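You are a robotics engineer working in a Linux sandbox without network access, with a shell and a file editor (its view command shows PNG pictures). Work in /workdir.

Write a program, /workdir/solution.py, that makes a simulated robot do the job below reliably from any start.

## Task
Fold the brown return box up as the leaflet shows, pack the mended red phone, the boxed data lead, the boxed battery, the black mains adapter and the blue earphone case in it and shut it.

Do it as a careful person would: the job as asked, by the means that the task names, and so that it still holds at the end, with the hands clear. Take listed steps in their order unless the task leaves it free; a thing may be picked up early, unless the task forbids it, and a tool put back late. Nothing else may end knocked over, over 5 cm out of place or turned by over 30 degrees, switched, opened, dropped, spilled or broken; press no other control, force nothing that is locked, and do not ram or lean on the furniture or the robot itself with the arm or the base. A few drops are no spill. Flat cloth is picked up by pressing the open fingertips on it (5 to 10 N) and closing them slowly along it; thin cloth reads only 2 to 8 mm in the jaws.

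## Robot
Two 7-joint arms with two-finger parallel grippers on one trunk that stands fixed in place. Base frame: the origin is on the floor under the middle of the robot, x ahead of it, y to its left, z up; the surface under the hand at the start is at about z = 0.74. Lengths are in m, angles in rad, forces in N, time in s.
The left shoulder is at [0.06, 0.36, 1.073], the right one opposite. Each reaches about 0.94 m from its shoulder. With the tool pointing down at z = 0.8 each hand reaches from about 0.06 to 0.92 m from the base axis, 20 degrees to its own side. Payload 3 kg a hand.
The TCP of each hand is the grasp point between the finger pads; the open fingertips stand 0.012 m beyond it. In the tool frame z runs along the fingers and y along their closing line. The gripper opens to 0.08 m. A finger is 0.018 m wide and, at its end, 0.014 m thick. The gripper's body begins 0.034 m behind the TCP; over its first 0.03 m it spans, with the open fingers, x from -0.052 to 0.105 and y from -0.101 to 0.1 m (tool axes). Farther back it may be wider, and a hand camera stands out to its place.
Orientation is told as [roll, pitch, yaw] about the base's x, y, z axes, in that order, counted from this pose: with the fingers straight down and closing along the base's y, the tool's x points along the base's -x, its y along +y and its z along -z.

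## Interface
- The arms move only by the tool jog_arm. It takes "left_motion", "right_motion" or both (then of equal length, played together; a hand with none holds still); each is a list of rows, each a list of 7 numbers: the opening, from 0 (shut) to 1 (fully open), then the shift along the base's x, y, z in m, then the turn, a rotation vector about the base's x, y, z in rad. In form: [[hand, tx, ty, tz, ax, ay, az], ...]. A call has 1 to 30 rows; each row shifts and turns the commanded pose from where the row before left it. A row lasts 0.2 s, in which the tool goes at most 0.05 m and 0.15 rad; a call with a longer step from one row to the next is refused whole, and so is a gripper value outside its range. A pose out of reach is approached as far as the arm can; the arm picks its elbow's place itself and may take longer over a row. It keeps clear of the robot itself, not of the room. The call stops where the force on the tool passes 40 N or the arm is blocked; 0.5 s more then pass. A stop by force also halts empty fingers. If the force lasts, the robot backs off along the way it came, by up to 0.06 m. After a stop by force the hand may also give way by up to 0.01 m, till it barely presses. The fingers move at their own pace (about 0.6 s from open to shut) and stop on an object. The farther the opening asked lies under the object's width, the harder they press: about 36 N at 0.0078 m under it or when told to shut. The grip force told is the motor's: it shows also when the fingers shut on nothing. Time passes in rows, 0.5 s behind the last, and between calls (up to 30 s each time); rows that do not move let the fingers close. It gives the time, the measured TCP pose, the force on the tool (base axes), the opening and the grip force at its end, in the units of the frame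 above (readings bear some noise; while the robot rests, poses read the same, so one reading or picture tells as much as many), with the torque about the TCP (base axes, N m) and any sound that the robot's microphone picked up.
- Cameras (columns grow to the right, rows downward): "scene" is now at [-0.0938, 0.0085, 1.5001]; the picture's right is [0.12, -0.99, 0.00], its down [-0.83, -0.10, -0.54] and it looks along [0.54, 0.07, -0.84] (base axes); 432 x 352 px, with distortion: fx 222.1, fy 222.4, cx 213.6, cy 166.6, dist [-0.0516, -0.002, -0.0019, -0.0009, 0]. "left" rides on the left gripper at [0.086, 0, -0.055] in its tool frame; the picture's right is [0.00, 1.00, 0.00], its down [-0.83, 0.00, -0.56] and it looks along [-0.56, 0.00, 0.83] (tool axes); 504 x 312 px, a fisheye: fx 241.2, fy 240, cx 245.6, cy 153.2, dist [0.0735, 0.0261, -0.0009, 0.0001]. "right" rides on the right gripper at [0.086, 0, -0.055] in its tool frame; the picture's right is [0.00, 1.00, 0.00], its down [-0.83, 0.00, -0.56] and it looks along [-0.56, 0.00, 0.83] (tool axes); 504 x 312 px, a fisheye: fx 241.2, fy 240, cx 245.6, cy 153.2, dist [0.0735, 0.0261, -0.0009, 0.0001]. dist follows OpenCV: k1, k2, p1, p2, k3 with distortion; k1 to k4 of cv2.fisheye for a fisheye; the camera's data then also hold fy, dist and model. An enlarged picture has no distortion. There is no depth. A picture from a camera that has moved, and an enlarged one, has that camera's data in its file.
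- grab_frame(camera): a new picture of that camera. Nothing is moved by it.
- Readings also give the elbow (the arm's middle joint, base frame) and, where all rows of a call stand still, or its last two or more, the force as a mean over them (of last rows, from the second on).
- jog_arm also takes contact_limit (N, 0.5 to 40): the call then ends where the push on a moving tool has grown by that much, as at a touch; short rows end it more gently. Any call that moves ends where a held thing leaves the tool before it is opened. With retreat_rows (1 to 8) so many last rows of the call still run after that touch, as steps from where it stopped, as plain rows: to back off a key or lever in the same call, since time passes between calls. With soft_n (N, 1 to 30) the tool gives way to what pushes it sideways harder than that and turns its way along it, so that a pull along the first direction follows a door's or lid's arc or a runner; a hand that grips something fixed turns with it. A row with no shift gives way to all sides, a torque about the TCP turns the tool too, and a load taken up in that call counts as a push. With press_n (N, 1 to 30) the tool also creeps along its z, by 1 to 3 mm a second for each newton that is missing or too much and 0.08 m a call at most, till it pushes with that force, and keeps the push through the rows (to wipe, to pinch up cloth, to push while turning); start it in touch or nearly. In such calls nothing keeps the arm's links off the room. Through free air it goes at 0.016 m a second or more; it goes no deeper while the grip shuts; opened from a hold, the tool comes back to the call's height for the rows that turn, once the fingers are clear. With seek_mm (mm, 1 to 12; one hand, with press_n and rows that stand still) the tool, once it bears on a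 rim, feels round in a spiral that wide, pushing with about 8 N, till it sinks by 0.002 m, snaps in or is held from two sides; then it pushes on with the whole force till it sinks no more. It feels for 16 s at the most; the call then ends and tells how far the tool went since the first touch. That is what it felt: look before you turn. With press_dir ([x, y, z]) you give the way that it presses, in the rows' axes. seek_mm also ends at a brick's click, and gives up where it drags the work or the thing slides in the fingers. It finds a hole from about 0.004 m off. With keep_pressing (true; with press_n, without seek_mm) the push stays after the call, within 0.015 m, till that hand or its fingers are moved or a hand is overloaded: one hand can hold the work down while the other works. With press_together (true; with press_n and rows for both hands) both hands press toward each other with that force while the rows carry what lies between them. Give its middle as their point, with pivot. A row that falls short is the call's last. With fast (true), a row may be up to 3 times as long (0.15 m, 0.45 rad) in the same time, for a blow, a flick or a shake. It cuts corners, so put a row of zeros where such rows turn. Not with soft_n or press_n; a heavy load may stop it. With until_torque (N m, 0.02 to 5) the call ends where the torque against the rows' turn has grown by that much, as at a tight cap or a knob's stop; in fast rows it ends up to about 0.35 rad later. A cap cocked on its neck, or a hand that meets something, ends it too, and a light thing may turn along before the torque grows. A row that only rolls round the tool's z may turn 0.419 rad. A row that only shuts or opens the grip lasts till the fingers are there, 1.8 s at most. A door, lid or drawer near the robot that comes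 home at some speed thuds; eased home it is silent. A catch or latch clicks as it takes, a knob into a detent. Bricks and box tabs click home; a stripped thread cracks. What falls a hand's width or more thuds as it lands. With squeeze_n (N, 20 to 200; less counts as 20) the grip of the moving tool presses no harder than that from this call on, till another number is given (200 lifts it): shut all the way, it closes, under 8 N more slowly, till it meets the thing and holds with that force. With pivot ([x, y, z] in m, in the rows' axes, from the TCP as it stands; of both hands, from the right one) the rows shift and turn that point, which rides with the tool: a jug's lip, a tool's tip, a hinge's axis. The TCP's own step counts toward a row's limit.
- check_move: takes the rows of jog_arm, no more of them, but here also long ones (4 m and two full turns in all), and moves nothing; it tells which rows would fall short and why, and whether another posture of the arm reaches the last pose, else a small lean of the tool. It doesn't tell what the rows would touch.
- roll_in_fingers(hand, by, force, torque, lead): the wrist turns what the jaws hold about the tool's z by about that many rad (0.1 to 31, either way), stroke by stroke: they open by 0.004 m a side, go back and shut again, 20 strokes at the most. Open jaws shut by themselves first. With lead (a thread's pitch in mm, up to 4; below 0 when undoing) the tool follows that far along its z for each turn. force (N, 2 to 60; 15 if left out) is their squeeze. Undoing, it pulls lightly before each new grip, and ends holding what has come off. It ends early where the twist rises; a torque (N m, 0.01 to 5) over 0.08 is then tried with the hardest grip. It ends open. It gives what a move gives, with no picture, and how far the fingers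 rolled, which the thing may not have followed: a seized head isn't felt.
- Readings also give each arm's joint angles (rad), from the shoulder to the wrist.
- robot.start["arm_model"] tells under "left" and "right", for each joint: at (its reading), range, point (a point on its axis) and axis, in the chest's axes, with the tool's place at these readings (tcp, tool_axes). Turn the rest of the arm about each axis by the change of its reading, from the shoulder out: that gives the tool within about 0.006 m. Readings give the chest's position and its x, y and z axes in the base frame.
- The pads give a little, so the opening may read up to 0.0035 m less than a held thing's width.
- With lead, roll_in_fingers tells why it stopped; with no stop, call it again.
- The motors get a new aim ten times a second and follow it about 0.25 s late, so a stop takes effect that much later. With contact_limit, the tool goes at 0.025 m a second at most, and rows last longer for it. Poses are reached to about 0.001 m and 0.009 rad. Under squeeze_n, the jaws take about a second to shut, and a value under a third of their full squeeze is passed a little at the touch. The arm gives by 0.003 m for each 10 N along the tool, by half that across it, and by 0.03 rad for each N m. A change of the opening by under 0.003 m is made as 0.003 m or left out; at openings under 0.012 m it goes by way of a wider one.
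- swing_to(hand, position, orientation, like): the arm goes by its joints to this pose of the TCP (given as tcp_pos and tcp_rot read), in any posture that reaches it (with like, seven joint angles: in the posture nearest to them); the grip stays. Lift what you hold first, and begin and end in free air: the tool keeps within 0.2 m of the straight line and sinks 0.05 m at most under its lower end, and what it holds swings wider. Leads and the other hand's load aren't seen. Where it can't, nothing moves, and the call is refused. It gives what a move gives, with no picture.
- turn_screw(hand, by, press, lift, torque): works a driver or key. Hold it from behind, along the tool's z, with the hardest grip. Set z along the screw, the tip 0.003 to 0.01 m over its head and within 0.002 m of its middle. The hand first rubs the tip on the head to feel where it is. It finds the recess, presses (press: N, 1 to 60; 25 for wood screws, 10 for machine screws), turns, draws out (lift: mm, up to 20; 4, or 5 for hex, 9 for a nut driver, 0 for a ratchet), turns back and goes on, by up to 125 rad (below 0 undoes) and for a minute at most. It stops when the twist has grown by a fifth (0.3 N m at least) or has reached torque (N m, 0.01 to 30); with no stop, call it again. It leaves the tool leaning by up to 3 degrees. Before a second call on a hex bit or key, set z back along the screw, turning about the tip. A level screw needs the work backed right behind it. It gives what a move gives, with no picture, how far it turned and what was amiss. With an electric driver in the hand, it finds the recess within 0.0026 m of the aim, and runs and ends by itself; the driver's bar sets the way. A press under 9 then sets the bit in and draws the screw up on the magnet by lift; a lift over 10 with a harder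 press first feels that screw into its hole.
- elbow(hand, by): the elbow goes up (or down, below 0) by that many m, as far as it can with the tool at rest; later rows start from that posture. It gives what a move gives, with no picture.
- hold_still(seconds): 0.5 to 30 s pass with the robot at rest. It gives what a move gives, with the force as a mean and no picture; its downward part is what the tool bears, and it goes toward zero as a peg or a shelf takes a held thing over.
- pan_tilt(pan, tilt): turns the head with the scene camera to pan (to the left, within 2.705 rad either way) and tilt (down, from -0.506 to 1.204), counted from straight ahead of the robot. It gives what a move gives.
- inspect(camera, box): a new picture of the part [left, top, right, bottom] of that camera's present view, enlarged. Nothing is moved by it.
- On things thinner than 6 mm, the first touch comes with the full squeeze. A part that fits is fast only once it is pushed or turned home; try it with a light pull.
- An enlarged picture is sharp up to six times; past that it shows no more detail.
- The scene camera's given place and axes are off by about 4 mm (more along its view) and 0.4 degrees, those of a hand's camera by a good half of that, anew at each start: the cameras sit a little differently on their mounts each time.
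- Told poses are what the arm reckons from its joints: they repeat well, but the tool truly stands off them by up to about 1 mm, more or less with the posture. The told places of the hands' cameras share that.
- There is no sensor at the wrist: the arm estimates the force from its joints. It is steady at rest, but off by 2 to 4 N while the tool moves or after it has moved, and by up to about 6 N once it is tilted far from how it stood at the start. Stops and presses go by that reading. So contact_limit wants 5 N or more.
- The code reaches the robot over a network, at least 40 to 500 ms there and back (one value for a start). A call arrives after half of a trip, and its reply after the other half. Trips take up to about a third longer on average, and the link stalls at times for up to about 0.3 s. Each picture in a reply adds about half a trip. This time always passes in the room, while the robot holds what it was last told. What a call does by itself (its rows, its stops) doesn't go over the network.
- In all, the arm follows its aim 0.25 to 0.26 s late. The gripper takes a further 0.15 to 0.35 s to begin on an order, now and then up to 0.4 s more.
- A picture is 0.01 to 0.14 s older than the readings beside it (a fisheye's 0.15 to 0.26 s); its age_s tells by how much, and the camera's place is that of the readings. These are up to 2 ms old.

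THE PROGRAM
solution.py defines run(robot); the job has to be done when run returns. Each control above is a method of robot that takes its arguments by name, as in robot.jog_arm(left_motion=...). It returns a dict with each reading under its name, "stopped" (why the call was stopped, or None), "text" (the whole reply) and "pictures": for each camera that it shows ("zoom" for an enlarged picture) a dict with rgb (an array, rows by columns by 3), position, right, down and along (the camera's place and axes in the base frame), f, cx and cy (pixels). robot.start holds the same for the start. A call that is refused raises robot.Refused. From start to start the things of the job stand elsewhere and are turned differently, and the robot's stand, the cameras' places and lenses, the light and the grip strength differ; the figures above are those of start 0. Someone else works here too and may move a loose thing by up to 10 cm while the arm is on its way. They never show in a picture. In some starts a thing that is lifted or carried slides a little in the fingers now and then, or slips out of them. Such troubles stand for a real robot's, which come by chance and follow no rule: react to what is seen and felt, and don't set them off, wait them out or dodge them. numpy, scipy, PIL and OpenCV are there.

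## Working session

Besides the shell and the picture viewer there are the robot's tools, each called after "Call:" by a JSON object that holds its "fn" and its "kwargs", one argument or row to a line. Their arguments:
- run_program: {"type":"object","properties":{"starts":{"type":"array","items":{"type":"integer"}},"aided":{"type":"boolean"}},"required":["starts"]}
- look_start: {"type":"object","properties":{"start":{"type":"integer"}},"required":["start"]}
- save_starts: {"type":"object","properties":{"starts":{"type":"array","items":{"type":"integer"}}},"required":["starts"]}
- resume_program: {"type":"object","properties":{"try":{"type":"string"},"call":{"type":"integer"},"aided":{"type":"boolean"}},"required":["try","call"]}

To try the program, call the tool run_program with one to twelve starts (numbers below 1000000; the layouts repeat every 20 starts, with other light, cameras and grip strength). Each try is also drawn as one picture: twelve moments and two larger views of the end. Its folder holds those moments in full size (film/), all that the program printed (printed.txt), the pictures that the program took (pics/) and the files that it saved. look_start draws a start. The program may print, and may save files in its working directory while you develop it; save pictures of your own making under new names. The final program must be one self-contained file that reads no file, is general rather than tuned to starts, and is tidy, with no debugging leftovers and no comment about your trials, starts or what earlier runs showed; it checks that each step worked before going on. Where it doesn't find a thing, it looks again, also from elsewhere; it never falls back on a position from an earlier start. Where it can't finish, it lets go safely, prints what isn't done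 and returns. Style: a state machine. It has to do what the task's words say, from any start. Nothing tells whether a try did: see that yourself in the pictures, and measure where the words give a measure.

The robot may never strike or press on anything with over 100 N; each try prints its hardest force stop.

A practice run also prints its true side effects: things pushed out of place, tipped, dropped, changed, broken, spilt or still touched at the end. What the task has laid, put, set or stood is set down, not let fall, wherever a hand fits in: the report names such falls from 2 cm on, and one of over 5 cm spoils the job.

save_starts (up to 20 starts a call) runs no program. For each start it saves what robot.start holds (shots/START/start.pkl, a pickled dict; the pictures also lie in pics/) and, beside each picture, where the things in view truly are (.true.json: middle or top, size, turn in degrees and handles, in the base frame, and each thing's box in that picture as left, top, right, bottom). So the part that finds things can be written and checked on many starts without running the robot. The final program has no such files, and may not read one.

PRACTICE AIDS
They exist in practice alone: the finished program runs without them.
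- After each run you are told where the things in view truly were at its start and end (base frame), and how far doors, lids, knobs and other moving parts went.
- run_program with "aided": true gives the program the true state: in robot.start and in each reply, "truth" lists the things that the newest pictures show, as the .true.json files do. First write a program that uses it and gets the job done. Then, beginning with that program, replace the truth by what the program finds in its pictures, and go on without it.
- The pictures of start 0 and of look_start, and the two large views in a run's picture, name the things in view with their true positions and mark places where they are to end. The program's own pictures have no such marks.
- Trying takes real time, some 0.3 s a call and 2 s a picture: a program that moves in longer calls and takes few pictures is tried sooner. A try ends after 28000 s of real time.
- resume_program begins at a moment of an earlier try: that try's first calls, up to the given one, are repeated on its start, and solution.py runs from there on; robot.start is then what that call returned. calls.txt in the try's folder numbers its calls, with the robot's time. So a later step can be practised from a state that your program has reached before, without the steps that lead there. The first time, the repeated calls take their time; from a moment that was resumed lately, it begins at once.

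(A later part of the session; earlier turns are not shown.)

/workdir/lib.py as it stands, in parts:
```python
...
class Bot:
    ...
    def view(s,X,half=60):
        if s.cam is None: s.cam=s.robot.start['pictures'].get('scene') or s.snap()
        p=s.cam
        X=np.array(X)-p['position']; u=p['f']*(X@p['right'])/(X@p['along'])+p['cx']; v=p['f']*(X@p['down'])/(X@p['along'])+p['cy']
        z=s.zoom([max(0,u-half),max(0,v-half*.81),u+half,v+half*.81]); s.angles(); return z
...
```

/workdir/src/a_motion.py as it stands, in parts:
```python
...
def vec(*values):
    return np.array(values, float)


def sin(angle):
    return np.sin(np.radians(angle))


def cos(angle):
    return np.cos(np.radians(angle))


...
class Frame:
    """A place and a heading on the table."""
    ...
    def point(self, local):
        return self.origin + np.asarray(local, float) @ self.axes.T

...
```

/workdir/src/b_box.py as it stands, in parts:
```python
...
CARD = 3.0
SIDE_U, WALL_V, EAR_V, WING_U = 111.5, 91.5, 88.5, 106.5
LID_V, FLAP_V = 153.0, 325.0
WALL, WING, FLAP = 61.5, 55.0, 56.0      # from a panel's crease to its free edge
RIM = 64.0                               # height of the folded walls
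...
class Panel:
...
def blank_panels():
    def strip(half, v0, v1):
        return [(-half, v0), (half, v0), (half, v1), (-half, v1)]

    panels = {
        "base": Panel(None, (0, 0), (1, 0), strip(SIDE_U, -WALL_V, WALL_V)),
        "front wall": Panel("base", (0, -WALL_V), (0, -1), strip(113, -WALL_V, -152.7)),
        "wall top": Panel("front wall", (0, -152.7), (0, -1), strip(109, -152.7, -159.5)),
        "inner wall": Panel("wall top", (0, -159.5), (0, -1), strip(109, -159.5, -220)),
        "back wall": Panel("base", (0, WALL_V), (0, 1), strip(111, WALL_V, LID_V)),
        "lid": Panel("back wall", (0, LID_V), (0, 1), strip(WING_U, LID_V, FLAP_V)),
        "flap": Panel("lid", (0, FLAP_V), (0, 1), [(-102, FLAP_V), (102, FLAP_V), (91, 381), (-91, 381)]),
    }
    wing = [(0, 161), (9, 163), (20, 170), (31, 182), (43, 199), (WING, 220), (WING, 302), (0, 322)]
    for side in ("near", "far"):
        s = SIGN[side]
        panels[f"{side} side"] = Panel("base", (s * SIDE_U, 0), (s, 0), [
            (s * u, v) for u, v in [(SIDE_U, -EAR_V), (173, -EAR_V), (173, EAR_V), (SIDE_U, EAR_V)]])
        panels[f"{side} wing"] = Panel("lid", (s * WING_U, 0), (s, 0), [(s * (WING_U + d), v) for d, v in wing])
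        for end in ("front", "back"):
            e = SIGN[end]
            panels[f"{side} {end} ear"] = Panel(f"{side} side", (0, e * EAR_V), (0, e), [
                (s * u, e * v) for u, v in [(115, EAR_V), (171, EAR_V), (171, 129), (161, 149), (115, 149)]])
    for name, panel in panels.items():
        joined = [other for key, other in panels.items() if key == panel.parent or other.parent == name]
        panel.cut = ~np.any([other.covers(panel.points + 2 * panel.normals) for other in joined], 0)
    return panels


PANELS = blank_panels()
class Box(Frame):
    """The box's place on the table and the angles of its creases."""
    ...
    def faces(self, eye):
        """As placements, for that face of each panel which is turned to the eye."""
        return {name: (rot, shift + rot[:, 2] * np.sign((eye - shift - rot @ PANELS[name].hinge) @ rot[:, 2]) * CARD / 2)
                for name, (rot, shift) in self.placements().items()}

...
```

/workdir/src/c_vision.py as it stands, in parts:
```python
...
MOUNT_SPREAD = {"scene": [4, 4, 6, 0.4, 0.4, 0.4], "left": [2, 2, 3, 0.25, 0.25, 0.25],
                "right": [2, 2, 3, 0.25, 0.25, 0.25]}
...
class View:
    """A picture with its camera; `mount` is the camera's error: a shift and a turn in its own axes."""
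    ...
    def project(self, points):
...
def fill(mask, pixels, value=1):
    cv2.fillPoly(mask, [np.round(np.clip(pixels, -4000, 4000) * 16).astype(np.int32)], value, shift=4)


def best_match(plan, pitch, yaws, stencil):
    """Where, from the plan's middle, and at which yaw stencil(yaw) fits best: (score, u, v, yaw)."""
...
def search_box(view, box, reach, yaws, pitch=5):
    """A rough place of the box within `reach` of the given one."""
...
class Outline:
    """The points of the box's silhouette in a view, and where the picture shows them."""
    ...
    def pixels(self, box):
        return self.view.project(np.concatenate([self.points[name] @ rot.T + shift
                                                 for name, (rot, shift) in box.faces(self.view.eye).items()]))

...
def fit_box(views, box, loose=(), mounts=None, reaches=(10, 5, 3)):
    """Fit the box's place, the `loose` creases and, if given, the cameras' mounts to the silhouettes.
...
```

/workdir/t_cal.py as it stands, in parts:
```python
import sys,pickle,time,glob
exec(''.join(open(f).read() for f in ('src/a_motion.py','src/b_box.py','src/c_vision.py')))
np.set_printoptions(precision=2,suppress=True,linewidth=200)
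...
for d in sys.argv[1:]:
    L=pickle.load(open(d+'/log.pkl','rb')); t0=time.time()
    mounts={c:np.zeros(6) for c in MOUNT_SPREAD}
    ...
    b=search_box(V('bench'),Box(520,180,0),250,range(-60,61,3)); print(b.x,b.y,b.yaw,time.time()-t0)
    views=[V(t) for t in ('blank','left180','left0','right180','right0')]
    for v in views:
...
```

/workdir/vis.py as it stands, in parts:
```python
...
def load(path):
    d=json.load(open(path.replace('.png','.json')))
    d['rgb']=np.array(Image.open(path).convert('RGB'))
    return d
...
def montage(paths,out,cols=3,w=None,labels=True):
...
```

View /workdir/v/m.png

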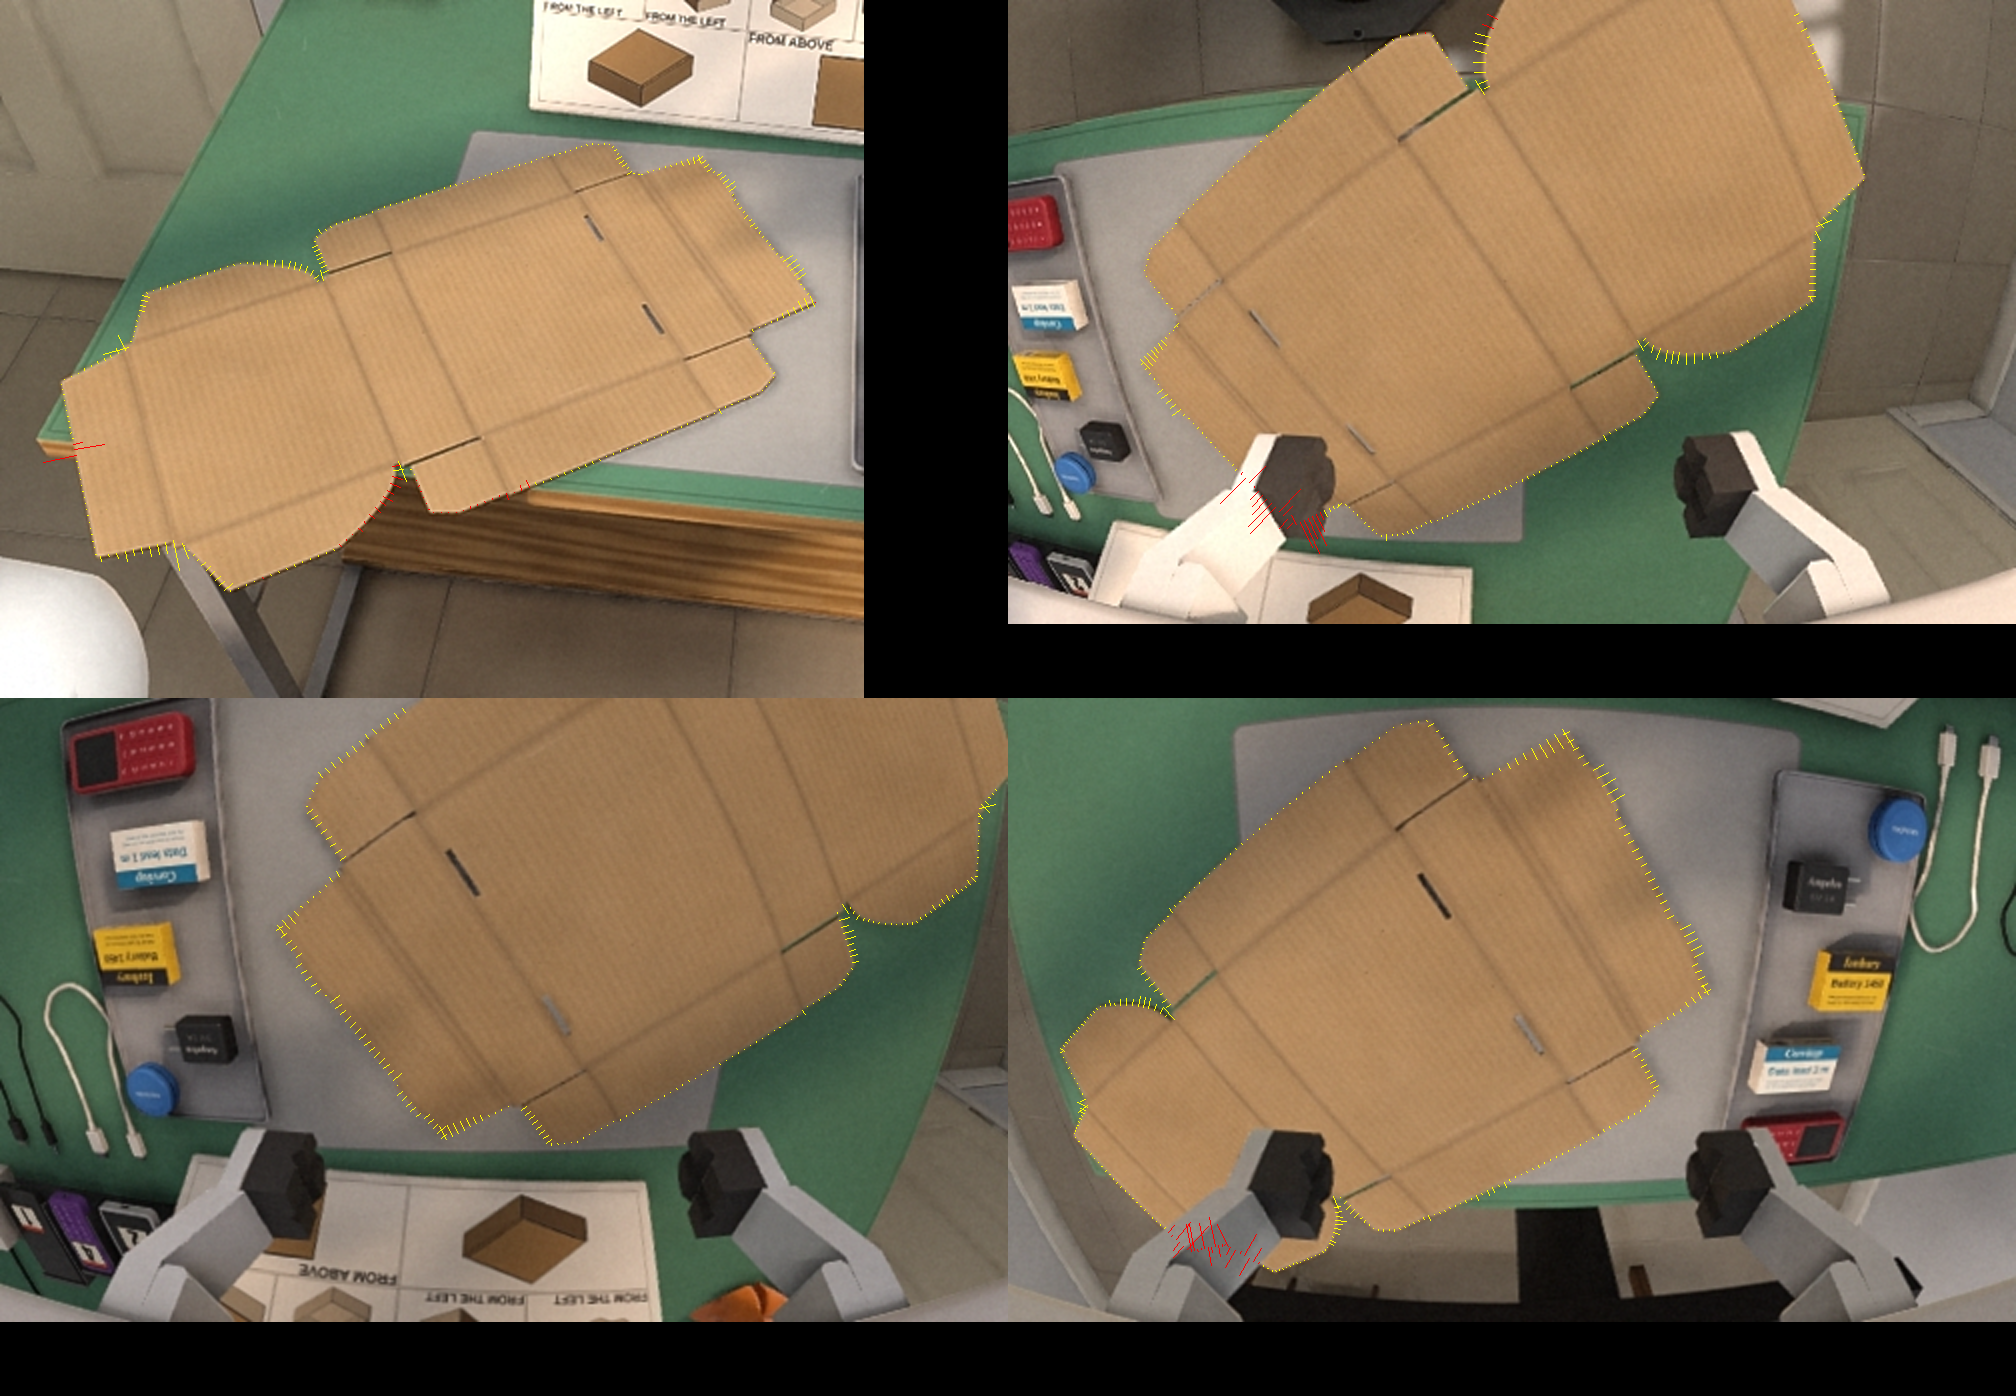

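```bash
cd /workdir && cat > t_out.py <<'E'
import sys,pickle,time,glob
exec(''.join(open(f).read() for f in ('src/a_motion.py','src/b_box.py','src/c_vision.py')))
np.set_printoptions(precision=1,suppress=True,linewidth=220)
acc={}
for d in sys.argv[1:]:
    L=pickle.load(open(d+'/log.pkl','rb'))
    mounts={c:np.zeros(6) for c in MOUNT_SPREAD}
    V=lambda tag:[View('scene' if k=='zoom' else k,p,np.zeros(6)) for t,k,p,_ in L if t==tag][0]
    b=search_box(V('bench'),Box(520,180,0),250,range(-60,61,3))
    views=[V(t) for t in ('blank','left180','left0','right180','right0')]
    b,q=fit_box(views[:1],b); b,q=fit_box(views,b,mounts=mounts,reaches=(10,5,3,3)); print(vec(b.x,b.y,b.yaw),q,mounts)
    for v in views:
        o=Outline(v,b,4); e=((o.seen-o.pixels(b))*o.normals).sum(1); i=0
        for n,(R,t) in b.faces(v.eye).items():
            for p in o.points[n]:
                k=np.where((PANELS[n].points==p).all(1))[0][0]; nn=PANELS[n].normals[k]
                g=(v.project((p+nn)@R.T+t)-v.project(p@R.T+t))@o.normals[i]
                if o.found[i]: acc.setdefault((n.replace('near ','').replace('far ',''),round(abs(p[0])),round(p[1])),[]).append(e[i]/g)
                i+=1
for n in sorted({k[0] for k in acc}):
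    print(n,' '.join(f'({k[1]},{k[2]}){np.median(v):+.1f}' for k,v in sorted(acc.items(),key=lambda x:(x[0][2],x[0][1])) if k[0]==n and len(v)>3))
E
python3 t_out.py runs/050_start2 runs/050_start7
python3 - <<'E'
import json,glob,numpy as np
acc={}
for s in range(20):
    T={}
    for f in glob.glob(f'/workdir/shots/{s}/**/*.true.json',recursive=True):
        t=json.load(open(f))
        for x in (t if isinstance(t,list) else t['things']): T[x['name']]=x
    b=T['brown return box']; a=np.radians(b['yaw']); Q=np.array([[np.cos(a),-np.sin(a)],[np.sin(a),np.cos(a)]])
    for k,x in T.items():
        if 'pivot' in x and 'return box' in k:
            f=lambda p:(np.array(p[:2])-b['centre'][:2])@Q*1000
            acc.setdefault(k[17:],[]).append(np.r_[f(x['pivot']),f(x['centre'])])
for k,v in acc.items(): print(k,len(v),np.mean(v,0).round(1),np.std(v,0).round(1))
E
```

```text
[521.4 263.6  -9.3] 0.9406548431105047 {'scene': array([-0.3, -0.5, -6. , -0. , -0.4, -0.1]), 'left': array([-0.2,  1.1, -5.2, -0. , -0. , -0.3]), 'right': array([ 0. ,  0. , -1.4,  0.1,  0.2,  0. ])}
[583.  200.5  32.8] 0.9035971223021583 {'scene': array([-2.2,  1.7, -1.1, -0.5, -0.1,  0.3]), 'left': array([-0.3,  0.5, -2.8,  0.1, -0.1,  0.2]), 'right': array([-1.1,  2.3,  1.1, -0.2, -0.1,  0. ])}
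back ear (171,91)+0.8 (171,97)+0.2 (171,103)+0.2 (171,109)+0.2 (171,115)+0.2 (171,120)+0.2 (171,126)+0.2 (170,132)+0.2 (167,136)+0.3 (165,142)+0.3 (162,146)+0.2 (118,149)+0.3 (124,149)+0.3 (129,149)+0.3 (135,149)+0.3 (141,149)+0.3 (147,149)+0.4 (152,149)+0.3 (158,149)+0.2
back wall (111,150)+0.3
flap (101,328)+2.2 (100,333)+1.2 (99,339)+1.1 (98,345)+1.0 (97,350)+0.5 (96,356)+0.2 (95,361)+0.2 (94,367)+0.1 (93,373)+0.0 (92,378)-0.0 (3,381)-0.0 (9,381)-0.0 (15,381)+0.1 (21,381)-0.0 (27,381)-0.0 (33,381)+0.0 (39,381)+0.0 (46,381)+0.0 (52,381)+0.0 (58,381)-0.1 (64,381)-0.0 (70,381)+0.0 (76,381)+0.0 (82,381)+0.0 (88,381)-0.1
front ear (118,-149)-0.2 (124,-149)-0.4 (129,-149)-0.2 (135,-149)-0.2 (141,-149)-0.3 (147,-149)-0.3 (152,-149)-0.3 (158,-149)-0.3 (162,-146)-0.1 (165,-142)+0.0 (167,-136)+0.0 (170,-132)+0.1 (171,-126)+0.2 (171,-120)+0.2 (171,-115)+0.2 (171,-109)+0.1 (171,-103)+0.1 (171,-97)+0.1 (171,-91)+0.1
front wall (110,-153)+1.1 (113,-150)-0.0
inner wall (3,-220)-0.8 (9,-220)-0.9 (15,-220)-0.9 (21,-220)-0.6 (27,-220)-0.9 (33,-220)-0.9 (39,-220)-0.9 (45,-220)+0.3 (51,-220)+1.9 (58,-220)+2.0 (64,-220)+1.9 (70,-220)+1.8 (76,-220)+1.6 (82,-220)-0.3 (88,-220)-0.8 (94,-220)-0.9 (100,-220)-0.9 (106,-220)-1.2 (109,-217)-2.6 (109,-211)-2.2 (109,-205)-1.9 (109,-199)-1.6 (109,-193)-1.2 (109,-187)-1.0 (109,-181)-0.8 (109,-175)-0.2 (109,-169)-0.1 (109,-163)-0.0
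lid (106,156)+2.7 (106,322)+2.0 (104,325)+3.1
side (173,-86)-0.0 (173,-80)+0.0 (173,-74)+0.1 (173,-68)+0.0 (173,-62)+0.1 (173,-56)+0.1 (173,-50)+0.1 (173,-44)+0.1 (173,-38)+0.1 (173,-32)+0.1 (173,-27)+0.0 (173,-21)+0.0 (173,-15)+0.1 (173,-9)+0.1 (173,-3)+0.1 (173,3)+0.1 (173,9)+0.1 (173,15)+0.1 (173,21)+0.1 (173,27)+0.1 (173,32)+0.1 (173,38)+0.2 (173,44)+0.1 (173,50)+0.1 (173,56)+0.1 (173,62)+0.2 (173,68)+0.2 (173,74)+0.2 (173,80)+0.1 (173,86)+0.1
wall top (109,-156)+0.1
wing (109,162)+1.1 (113,162)+1.3 (118,165)+1.8 (124,168)+1.8 (128,172)+1.9 (132,176)+2.1 (136,180)+1.9 (140,185)+2.0 (144,190)+1.5 (148,196)+1.4 (151,202)+1.0 (154,207)+0.9 (157,212)+0.2 (160,217)-0.1 (162,223)-0.3 (162,229)-0.3 (162,235)-0.3 (162,240)-0.2 (162,246)-0.3 (162,252)-0.2 (162,258)-0.2 (162,264)-0.2 (162,270)-0.2 (162,276)-0.2 (162,282)-0.3 (162,287)-0.3 (162,293)-0.3 (162,299)-1.0 (159,303)-1.2 (153,305)-0.9 (148,307)-0.6 (142,309)-0.6 (137,311)-0.4 (131,313)-0.3 (126,315)-0.2 (120,317)-0.1 (115,319)-0.1 (109,321)+0.2
right side 17 [111.6  -0.3 142.2  -0.3] [0.4 0.7 0.5 0.8]
right front ear 13 [ 142.7  -88.6  141.9 -117.8] [0.5 0.8 0.6 0.8]
right back ear 17 [143.1  87.8 142.3 117.4] [0.7 0.7 0.7 0.9]
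front wall 14 [-1.000e-01 -9.160e+01  0.000e+00 -1.224e+02] [0.6 0.5 0.6 0.4]
wall top 9 [-1.000e-01 -1.527e+02 -2.000e-01 -1.561e+02] [1.  0.4 0.9 0.3]
back wall 14 [1.000e-01 9.170e+01 2.000e-01 1.222e+02] [0.7 0.4 0.6 0.3]
left side 8 [-111.4    0.2 -142.4    0.3] [0.4 0.5 0.5 0.8]
inner wall 7 [  -0.3 -159.5   -0.7 -189.5] [1.  0.5 1.  0.3]
left front ear 4 [-143.3  -87.7 -142.6 -117.1] [0.6 0.5 0.8 0.5]
left back ear 3 [-142.3   88.7 -141.5  118.4] [0.3 0.3 0.2 0.6]
left lid wing 1 [-105.6  239.7 -129.3  243.6] [0. 0. 0. 0.]
lid 1 [  0.5 152.1   1.2 239.6] [0. 0. 0. 0.]
right lid wing 1 [105.  240.  128.6 243.1] [0. 0. 0. 0.]
```

```bash
cd /workdir && python3 - <<'E'
s=open('src/b_box.py').read()
s=s.replace("111.5, 91.5, 88.5, 106.5","111.5, 91.5, 88.5, 105.5").replace("61.5, 55.0, 56.0","61.5, 55.7, 56.0")
s=s.replace("strip(109, -159.5, -220))","[(-109, -159.5), (109, -159.5), (106.5, -219.7), (-106.5, -219.7)])")
s=s.replace("[(-102, FLAP_V), (102, FLAP_V)","[(-103.5, FLAP_V), (103.5, FLAP_V)")
s=s.replace("wing = [(0, 161), (9, 163), (20, 170), (31, 182), (43, 199), (WING, 220), (WING, 302), (0, 322)]","wing = [(0, 160), (11.5, 162.5), (23.5, 170.5), (35.5, 183), (46, 200.5), (WING, 220), (WING, 301.5), (0, 322.3)]")
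open('src/b_box.py','w').write(s)
E
cat > src/d_bench.py <<'E'


LEAFLET_WIDTH = 420
TRAY_SIZE = (140, 340)


def rectangle(cells, pitch, yaw, u0, u1, v0, v1):
    """A mask of a rectangle that is turned by yaw round the mask's middle."""
    mask = np.zeros((2 * cells + 1, 2 * cells + 1), np.uint8)
    corners = Frame(0, 0, yaw).point([(u0, v0, 0), (u1, v0, 0), (u1, v1, 0), (u0, v1, 0)])
    fill(mask, corners[:, 1::-1] / pitch + cells)
    return mask


def greenness(view):
    return np.clip((view.rgb[..., 1] - view.rgb[..., 0]) / view.light / 0.08 - 0.5, 0, 1)


def find_leaflet(view, around, pitch=3):
    """The middle of the leaflet's foot, with u pointing into the leaflet, and how well it stands out."""
    bright = cv2.morphologyEx(view.rgb.min(2), cv2.MORPH_CLOSE, np.ones((3, 3), np.uint8))
    plan = view.plan(np.log(bright + 10), around, 450, pitch)
    half, cells = LEAFLET_WIDTH / 2, 250 // pitch

    def stencil(yaw):
        parts = [rectangle(cells, pitch, yaw, *span) for span in (
            (2, 14, -half, half), (14, 80, -half, half), (-14, -2, -half, half),
            (2, 40, half + 25, half + 45), (2, 40, -half - 45, -half - 25))]
        return sum(weight * part / part.sum() for weight, part in zip((1, 0.6, -1, -0.3, -0.3), parts)).astype(np.float32)

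    score, dx, dy, yaw = best_match(plan - plan.mean(), pitch, np.arange(-30, 31, 1.5), stencil)
    return Frame(around.x + dx, around.y + dy, yaw), score


def find_table_edge(view, around, pitch=4):
    """The x at which the green table top begins."""
    share = view.plan(greenness(view), around, 480, pitch).mean(1)
    return around.x - 480 + pitch * np.argmax(share > 0.3 * share.max())
E
cat > t_bench.py <<'E'
import sys,pickle,time,glob,json
exec(''.join(open(f).read() for f in sorted(glob.glob('src/[a-d]_*.py'))))
from vis import montage
ims=[]
for s in range(20):
    T={}
    for f in glob.glob(f'shots/{s}/**/*.true.json',recursive=True):
        t=json.load(open(f))
        for x in (t if isinstance(t,list) else t['things']): T[x['name']]=x
    v=View('scene',pickle.load(open(f'shots/{s}/start.pkl','rb'))['pictures']['scene'],np.zeros(6))
    b=search_box(v,Box(520,180,0),250,range(-60,61,3))
    l,sc=find_leaflet(v,Frame(b.x+200,b.y)); e=find_table_edge(v,Frame(b.x,0))
    t=T['brown return box']; ph=T.get('mended red phone',{'centre':[0,0]})['centre']
    print(s,'box',b.x,b.y,b.yaw,t['centre'][:2],t['yaw'],'leaf',l.x,l.y,l.yaw,round(sc,2),'edge',e,'tray',round(ph[0]*1000+132),round(ph[1]*1000))
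    im=v.picture['rgb'].copy()
    for P in (l.point([(0,-210,0),(0,210,0)]),vec((e,-400,0),(e,500,0))): cv2.polylines(im,[v.project(np.linspace(*P,9)).round().astype(np.int32)],False,(255,0,0))
    ims.append(im[30:240,60:360])
montage(ims,'v/m.png',5)
E
python3 t_bench.py
```

```text
Traceback (most recent call last):
  File "/workdir/t_bench.py", line 12, in <module>
    l,sc=find_leaflet(v,Frame(b.x+200,b.y)); e=find_table_edge(v,Frame(b.x,0))
         ~~~~~~~~~~~~^^^^^^^^^^^^^^^^^^^^^^
  File "<string>", line 535, in find_leaflet
  File "<string>", line 368, in best_match
  File "<string>", line 533, in stencil
  File "<string>", line 533, in <genexpr>
OverflowError: Python integer -1 out of bounds for uint8
```

View /workdir/v/m.png

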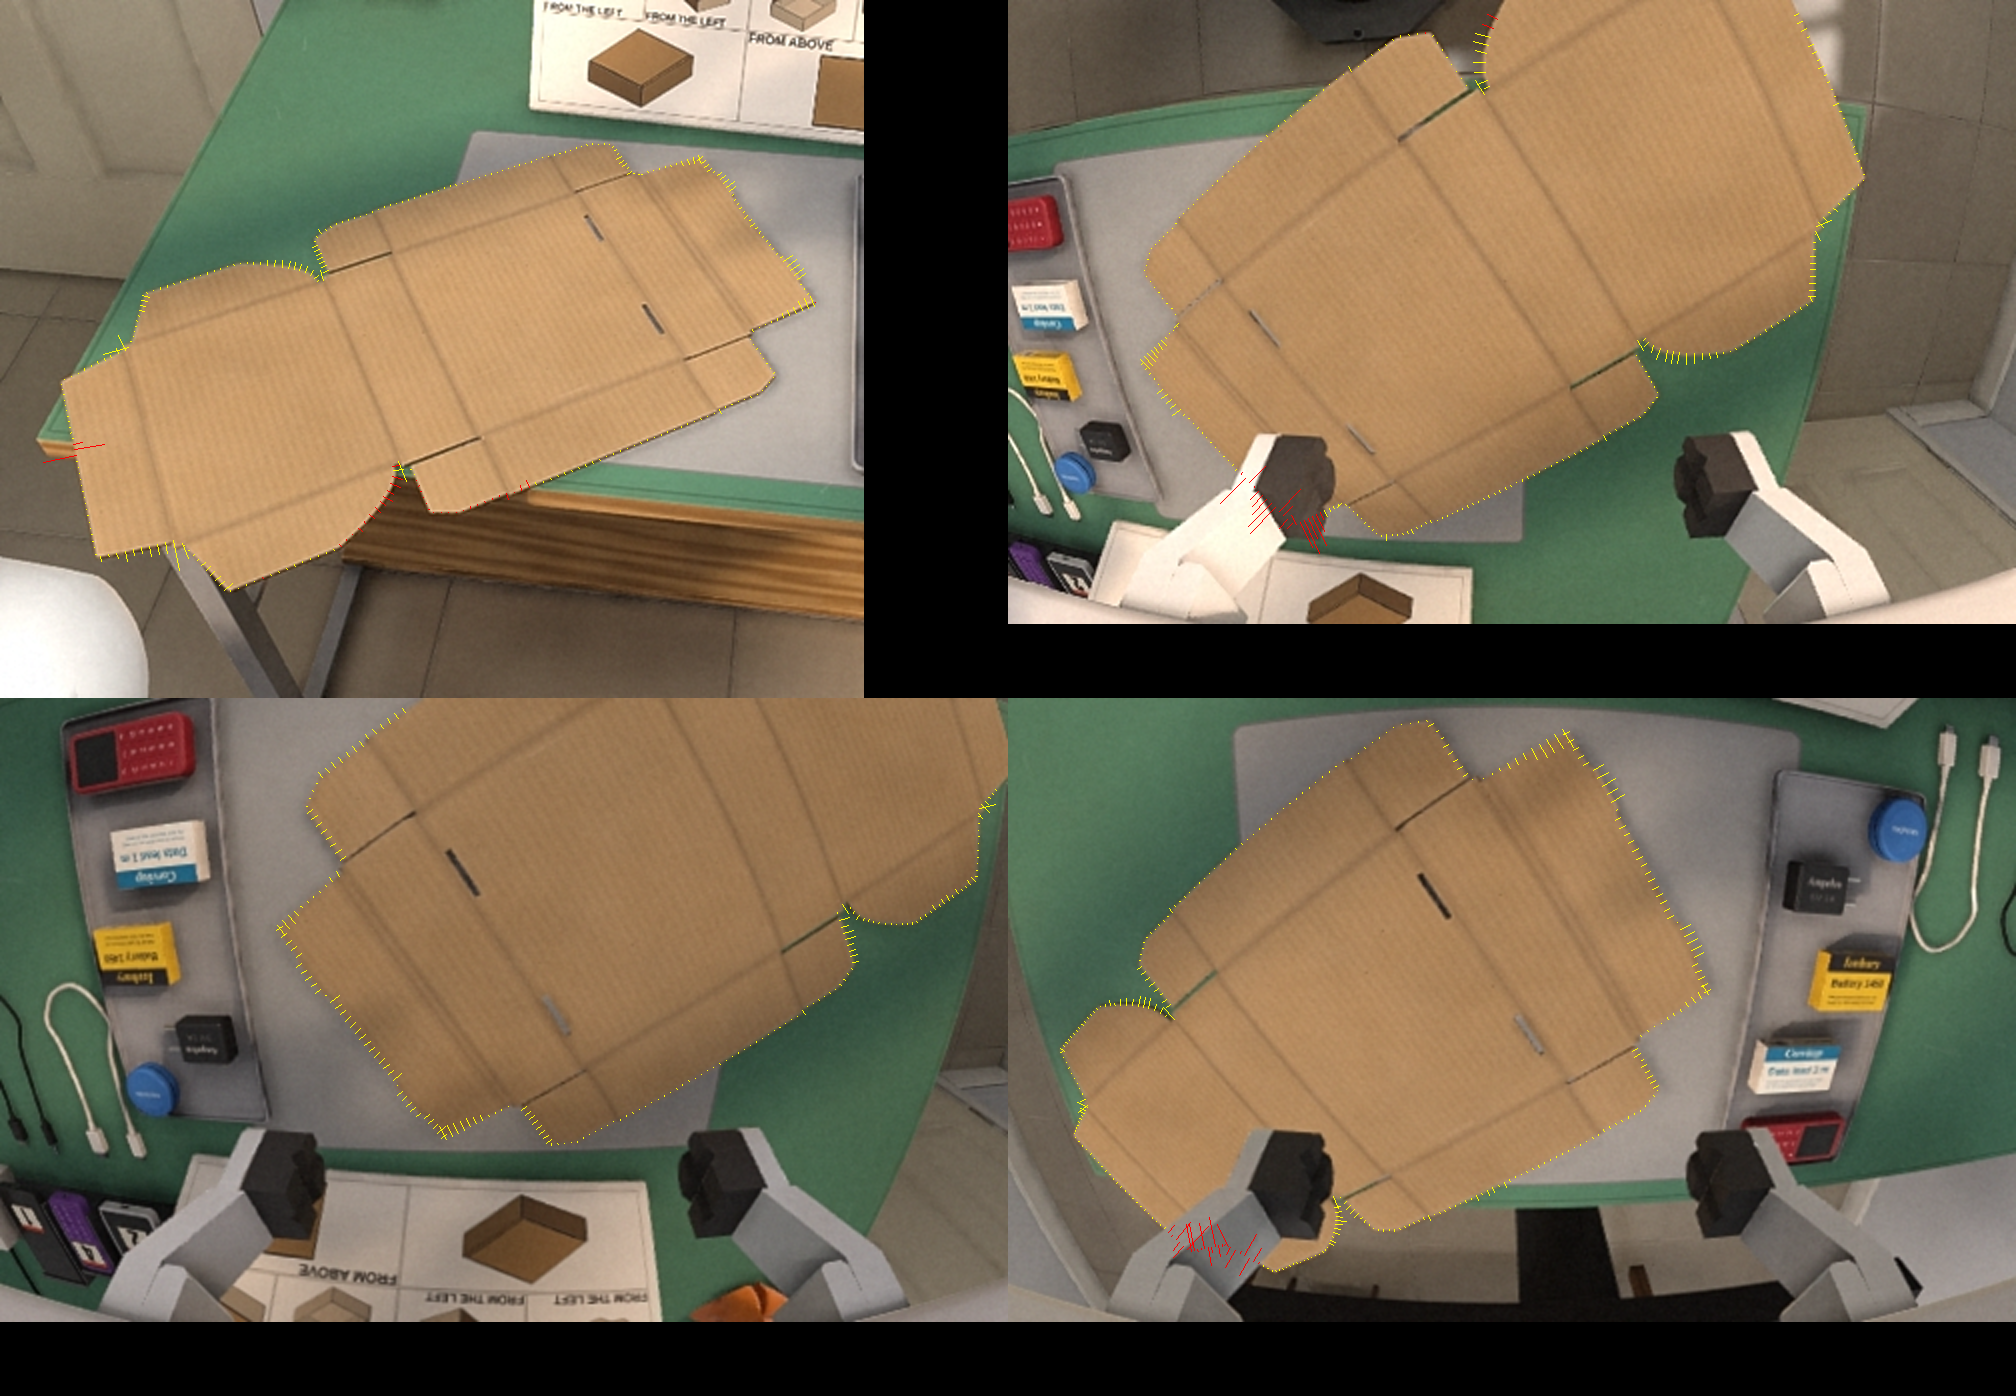

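```bash
cd /workdir && sed -i 's/weight \* part \/ part.sum()/part \/ part.sum() * weight/' src/d_bench.py && python3 t_bench.py
```

```text
0 box 440 165 3 [0.434, 0.16] 3.0 leaf 697 81 0.0 1.46 edge 248 tray 461 -192
1 box 530 250 21 [0.523, 0.237] 20.0 leaf 739 145 0.0 1.29 edge 306 tray 508 -93
2 box 525 255 -9 [0.523, 0.264] -9.0 leaf 1025 519 -28.5 0.93 edge 305 tray 508 -93
3 box 495 220 -9 [0.499, 0.213] -8.0 leaf 872 202 -1.5 0.8 edge 347 tray 538 -90
4 box 500 195 3 [0.491, 0.185] 3.0 leaf 733 114 -1.5 1.2 edge 304 tray 508 -143
5 box 460 135 -9 [0.454, 0.137] -8.0 leaf 684 -12 1.5 0.96 edge 260 tray 458 -193
6 box 520 135 -18 [0.516, 0.126] -18.0 leaf 750 12 -4.5 1.39 edge 300 tray 508 -193
7 box 605 200 33 [0.582, 0.201] 33.0 leaf 859 50 -1.5 0.98 edge 417 tray 608 -143
8 box 480 275 3 [0.492, 0.256] 4.0 leaf 728 188 0.0 1.43 edge 292 tray 508 -93
9 box 430 225 -9 [0.426, 0.219] -9.0 leaf 678 219 3.0 1.09 edge 246 tray 458 -93
10 box 555 180 6 [0.543, 0.169] 6.0 leaf 770 201 0.0 0.95 edge 359 tray 558 -143
11 box 530 130 6 [0.518, 0.129] 5.0 leaf 814 -17 12.0 1.17 edge 362 tray 558 -193
12 box 470 190 -15 [0.453, 0.174] -17.0 leaf 742 67 7.5 0.86 edge 306 tray 501 -143
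13 box 455 210 -3 [0.446, 0.193] -4.0 leaf 754 108 6.0 1.3 edge 307 tray 508 -143
14 box 455 110 -15 [0.45, 0.109] -15.0 leaf 748 -7 4.5 1.13 edge 303 tray 508 -243
15 box 450 220 0 [0.443, 0.209] -1.0 leaf 698 196 -1.5 1.26 edge 254 tray 458 -93
16 box 475 270 -9 [0.466, 0.262] -8.0 leaf 750 165 1.5 1.35 edge 307 tray 508 -93
17 box 460 210 12 [0.463, 0.216] 12.0 leaf 708 198 0.0 0.98 edge 300 tray 496 -91
18 box 625 215 6 [0.627, 0.213] 7.0 leaf 825 245 -4.5 0.83 edge 405 tray 608 -93
19 box 450 215 9 [0.444, 0.211] 7.0 leaf 734 263 -4.5 1.05 edge 310 tray 508 -93
```

View /workdir/v/m.png

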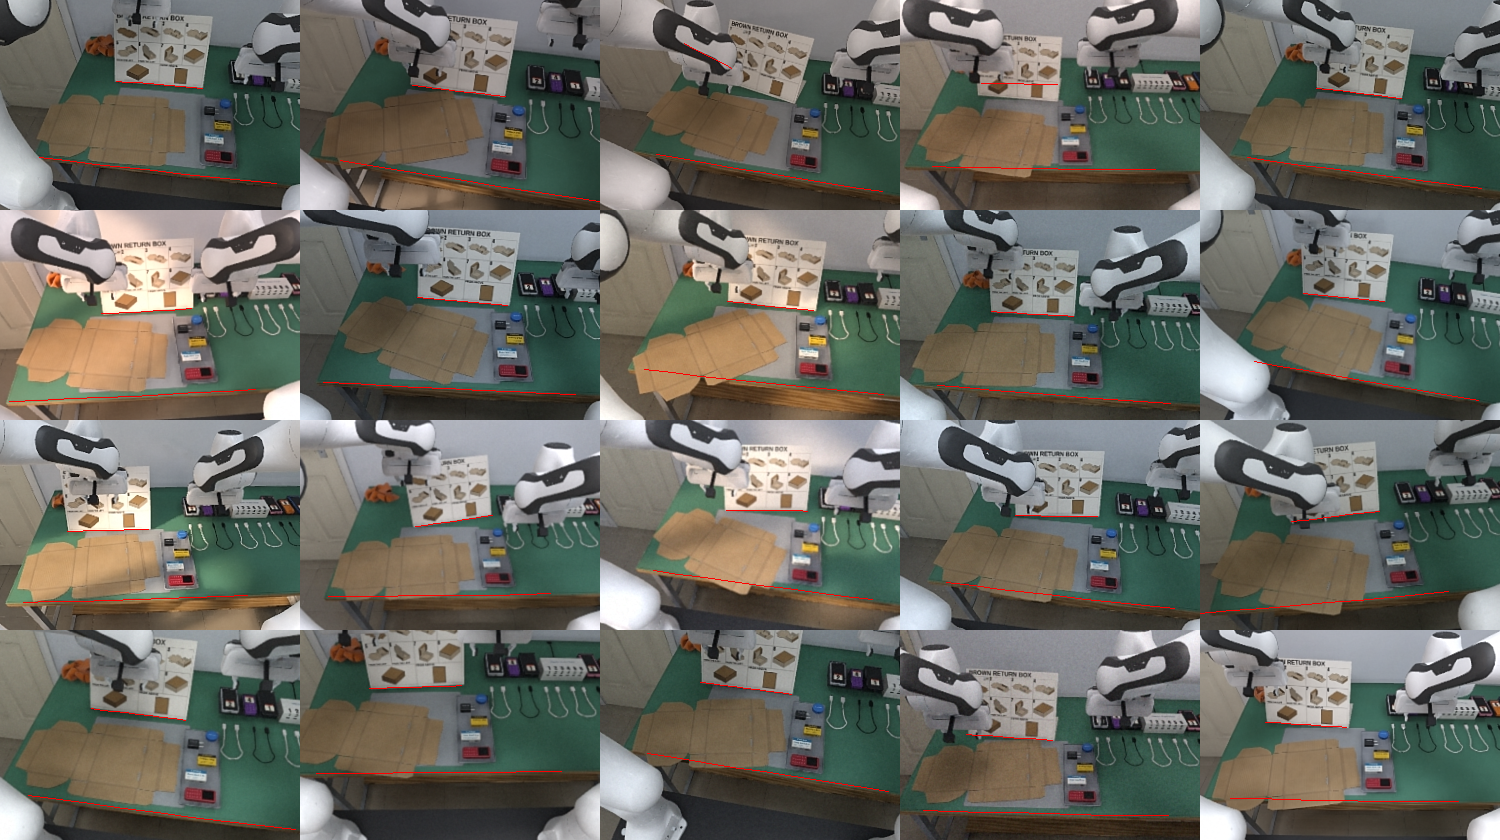

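```bash
cd /workdir && cat > src/d_bench.py <<'E'


LEAFLET_WIDTH = 420
TRAY_SIZE = (140, 340)       # along its u and v
TRAY_FLOOR, TRAY_RIM = 4.0, 9.0


def rectangle(cells, pitch, yaw, u0, u1, v0, v1):
    """A mask of a rectangle that is turned by yaw round the mask's middle."""
    mask = np.zeros((2 * cells + 1, 2 * cells + 1), np.uint8)
    corners = Frame(0, 0, yaw).point([(u0, v0, 0), (u1, v0, 0), (u1, v1, 0), (u0, v1, 0)])
    fill(mask, corners[:, 1::-1] / pitch + cells)
    return mask


def mean_stencil(mask):
    return (mask / mask.sum()).astype(np.float32)


def ramp(values, low, high):
    return np.clip((values - low) / (high - low), 0, 1).astype(np.float32)


def greenness(view):
    return ramp((view.rgb[..., 1] - view.rgb[..., 0]) / view.light, 0.05, 0.12)


def find_leaflet(view, around, pitch=3):
    """The x of the nearest corner of the leaflet's foot, or None."""
    plan = view.plan(np.log(view.rgb.min(2) + 10), around, 450, pitch)
    plan = cv2.morphologyEx(plan, cv2.MORPH_CLOSE, np.ones((1, 130 // pitch), np.uint8))
    half, cells = LEAFLET_WIDTH / 2, 250 // pitch
    parts = [(1.0, (2, 14, -half, half)), (0.6, (14, 80, -half, half)), (-1.0, (-14, -2, -half, half)),
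             (-0.3, (2, 40, half + 25, half + 45)), (-0.3, (2, 40, -half - 45, -half - 25))]

    def stencil(yaw):
        return sum(weight * mean_stencil(rectangle(cells, pitch, yaw, *span)) for weight, span in parts)

    score, dx, _, yaw = best_match(plan - plan.mean(), pitch, np.arange(-30, 31, 1.5), stencil)
    return around.x + dx - half * abs(sin(yaw)) if score > 0.5 else None


def find_table_edge(view, around, pitch=4):
    """The x at which the green table top begins."""
    share = view.plan(greenness(view), around, 480, pitch).mean(1)
    return around.x - 480 + pitch * np.argmax(share > 0.3 * share.max())


def find_tray(view, around, pitch=2):
    """The tray's frame, found by the lines of its rim, or None."""
    shade = cv2.GaussianBlur(view.plan(np.log(view.light), around, 380, pitch, TRAY_RIM / 2), (0, 0), 0.8)
    slopes = [ramp(np.abs(cv2.Sobel(shade, cv2.CV_32F, *order)), 0, 0.6) for order in ((1, 0), (0, 1))]
    plan = np.dstack([*slopes, view.plan(greenness(view), around, 380, pitch)])
    a, b, cells = TRAY_SIZE[0] / 2, TRAY_SIZE[1] / 2, 200 // pitch
    best = None
    for yaw in np.arange(-110, -69, 2.0):
        def part(*span):
            return mean_stencil(rectangle(cells, pitch, yaw, *span))
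        sides = part(a - 3, a + 1, -b, b) + part(-a - 1, -a + 3, -b, b) - 2 * part(-a, a, -b, b)
        ends = part(-a, a, b - 3, b + 1) + part(-a, a, -b - 1, -b + 3) - 2 * part(-a, a, -b, b)
        scores = sum(cv2.filter2D(plan[..., k], -1, stencil, borderType=cv2.BORDER_CONSTANT)
                     for k, stencil in enumerate((sides, ends / 2, -3 * part(-a, a, -b, b))))
        row, column = np.unravel_index(scores.argmax(), scores.shape)
        if best is None or scores[row, column] > best[0]:
            best = scores[row, column], around.x - 380 + row * pitch, around.y - 380 + column * pitch, yaw
    return Frame(*best[1:]) if best[0] > 0.5 else None
E
python3 - <<'E'
import glob,pickle
exec(''.join(open(f).read() for f in sorted(glob.glob('src/[a-d]_*.py'))))
from vis import montage
ims=[]
for d in ('runs/050_start2','runs/050_start7'):
    L=pickle.load(open(d+'/log.pkl','rb'))
    mounts={c:np.zeros(6) for c in MOUNT_SPREAD}
    V=lambda tag,i=0:[View('scene' if k=='zoom' else k,p,mounts['scene' if k=='zoom' else k]) for t,k,p,_ in L if t==tag][i]
    b=search_box(V('bench'),Box(520,180,0),250,range(-60,61,3))
    views=[V(t) for t in ('blank','left180','left0','right180','right0')]
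    b,q=fit_box(views[:1],b); b,q=fit_box(views,b,mounts=mounts,reaches=(10,5,3,3)); print(b.x,b.y,b.yaw,q)
    v=V('bench'); t=find_tray(v,Frame(b.x,b.y-330)); print(find_leaflet(v,Frame(b.x+200,b.y)),find_table_edge(v,Frame(b.x,0)),t and (t.x,t.y,t.yaw))
    v=V('tray',1)
    ims.append(v.plan(v.rgb,Frame(t.x,t.y),190,0.5,20).astype(np.uint8)[:,200:560])
montage(ims,'v/m.png',2)
E
```

```text
521.3953449254229 263.6828629030713 -9.321407492059205 0.9555403556771546
703.0433454538936 301.39534492542293 (np.float64(493.39534492542293), np.float64(43.68286290307128), np.float64(-90.0))
582.8396137162563 200.5249224255595 32.76292099748089 0.9074475777295734
831.342454571603 402.8396137162563 (np.float64(632.8396137162563), np.float64(-7.4750775744404905), np.float64(-90.0))
```

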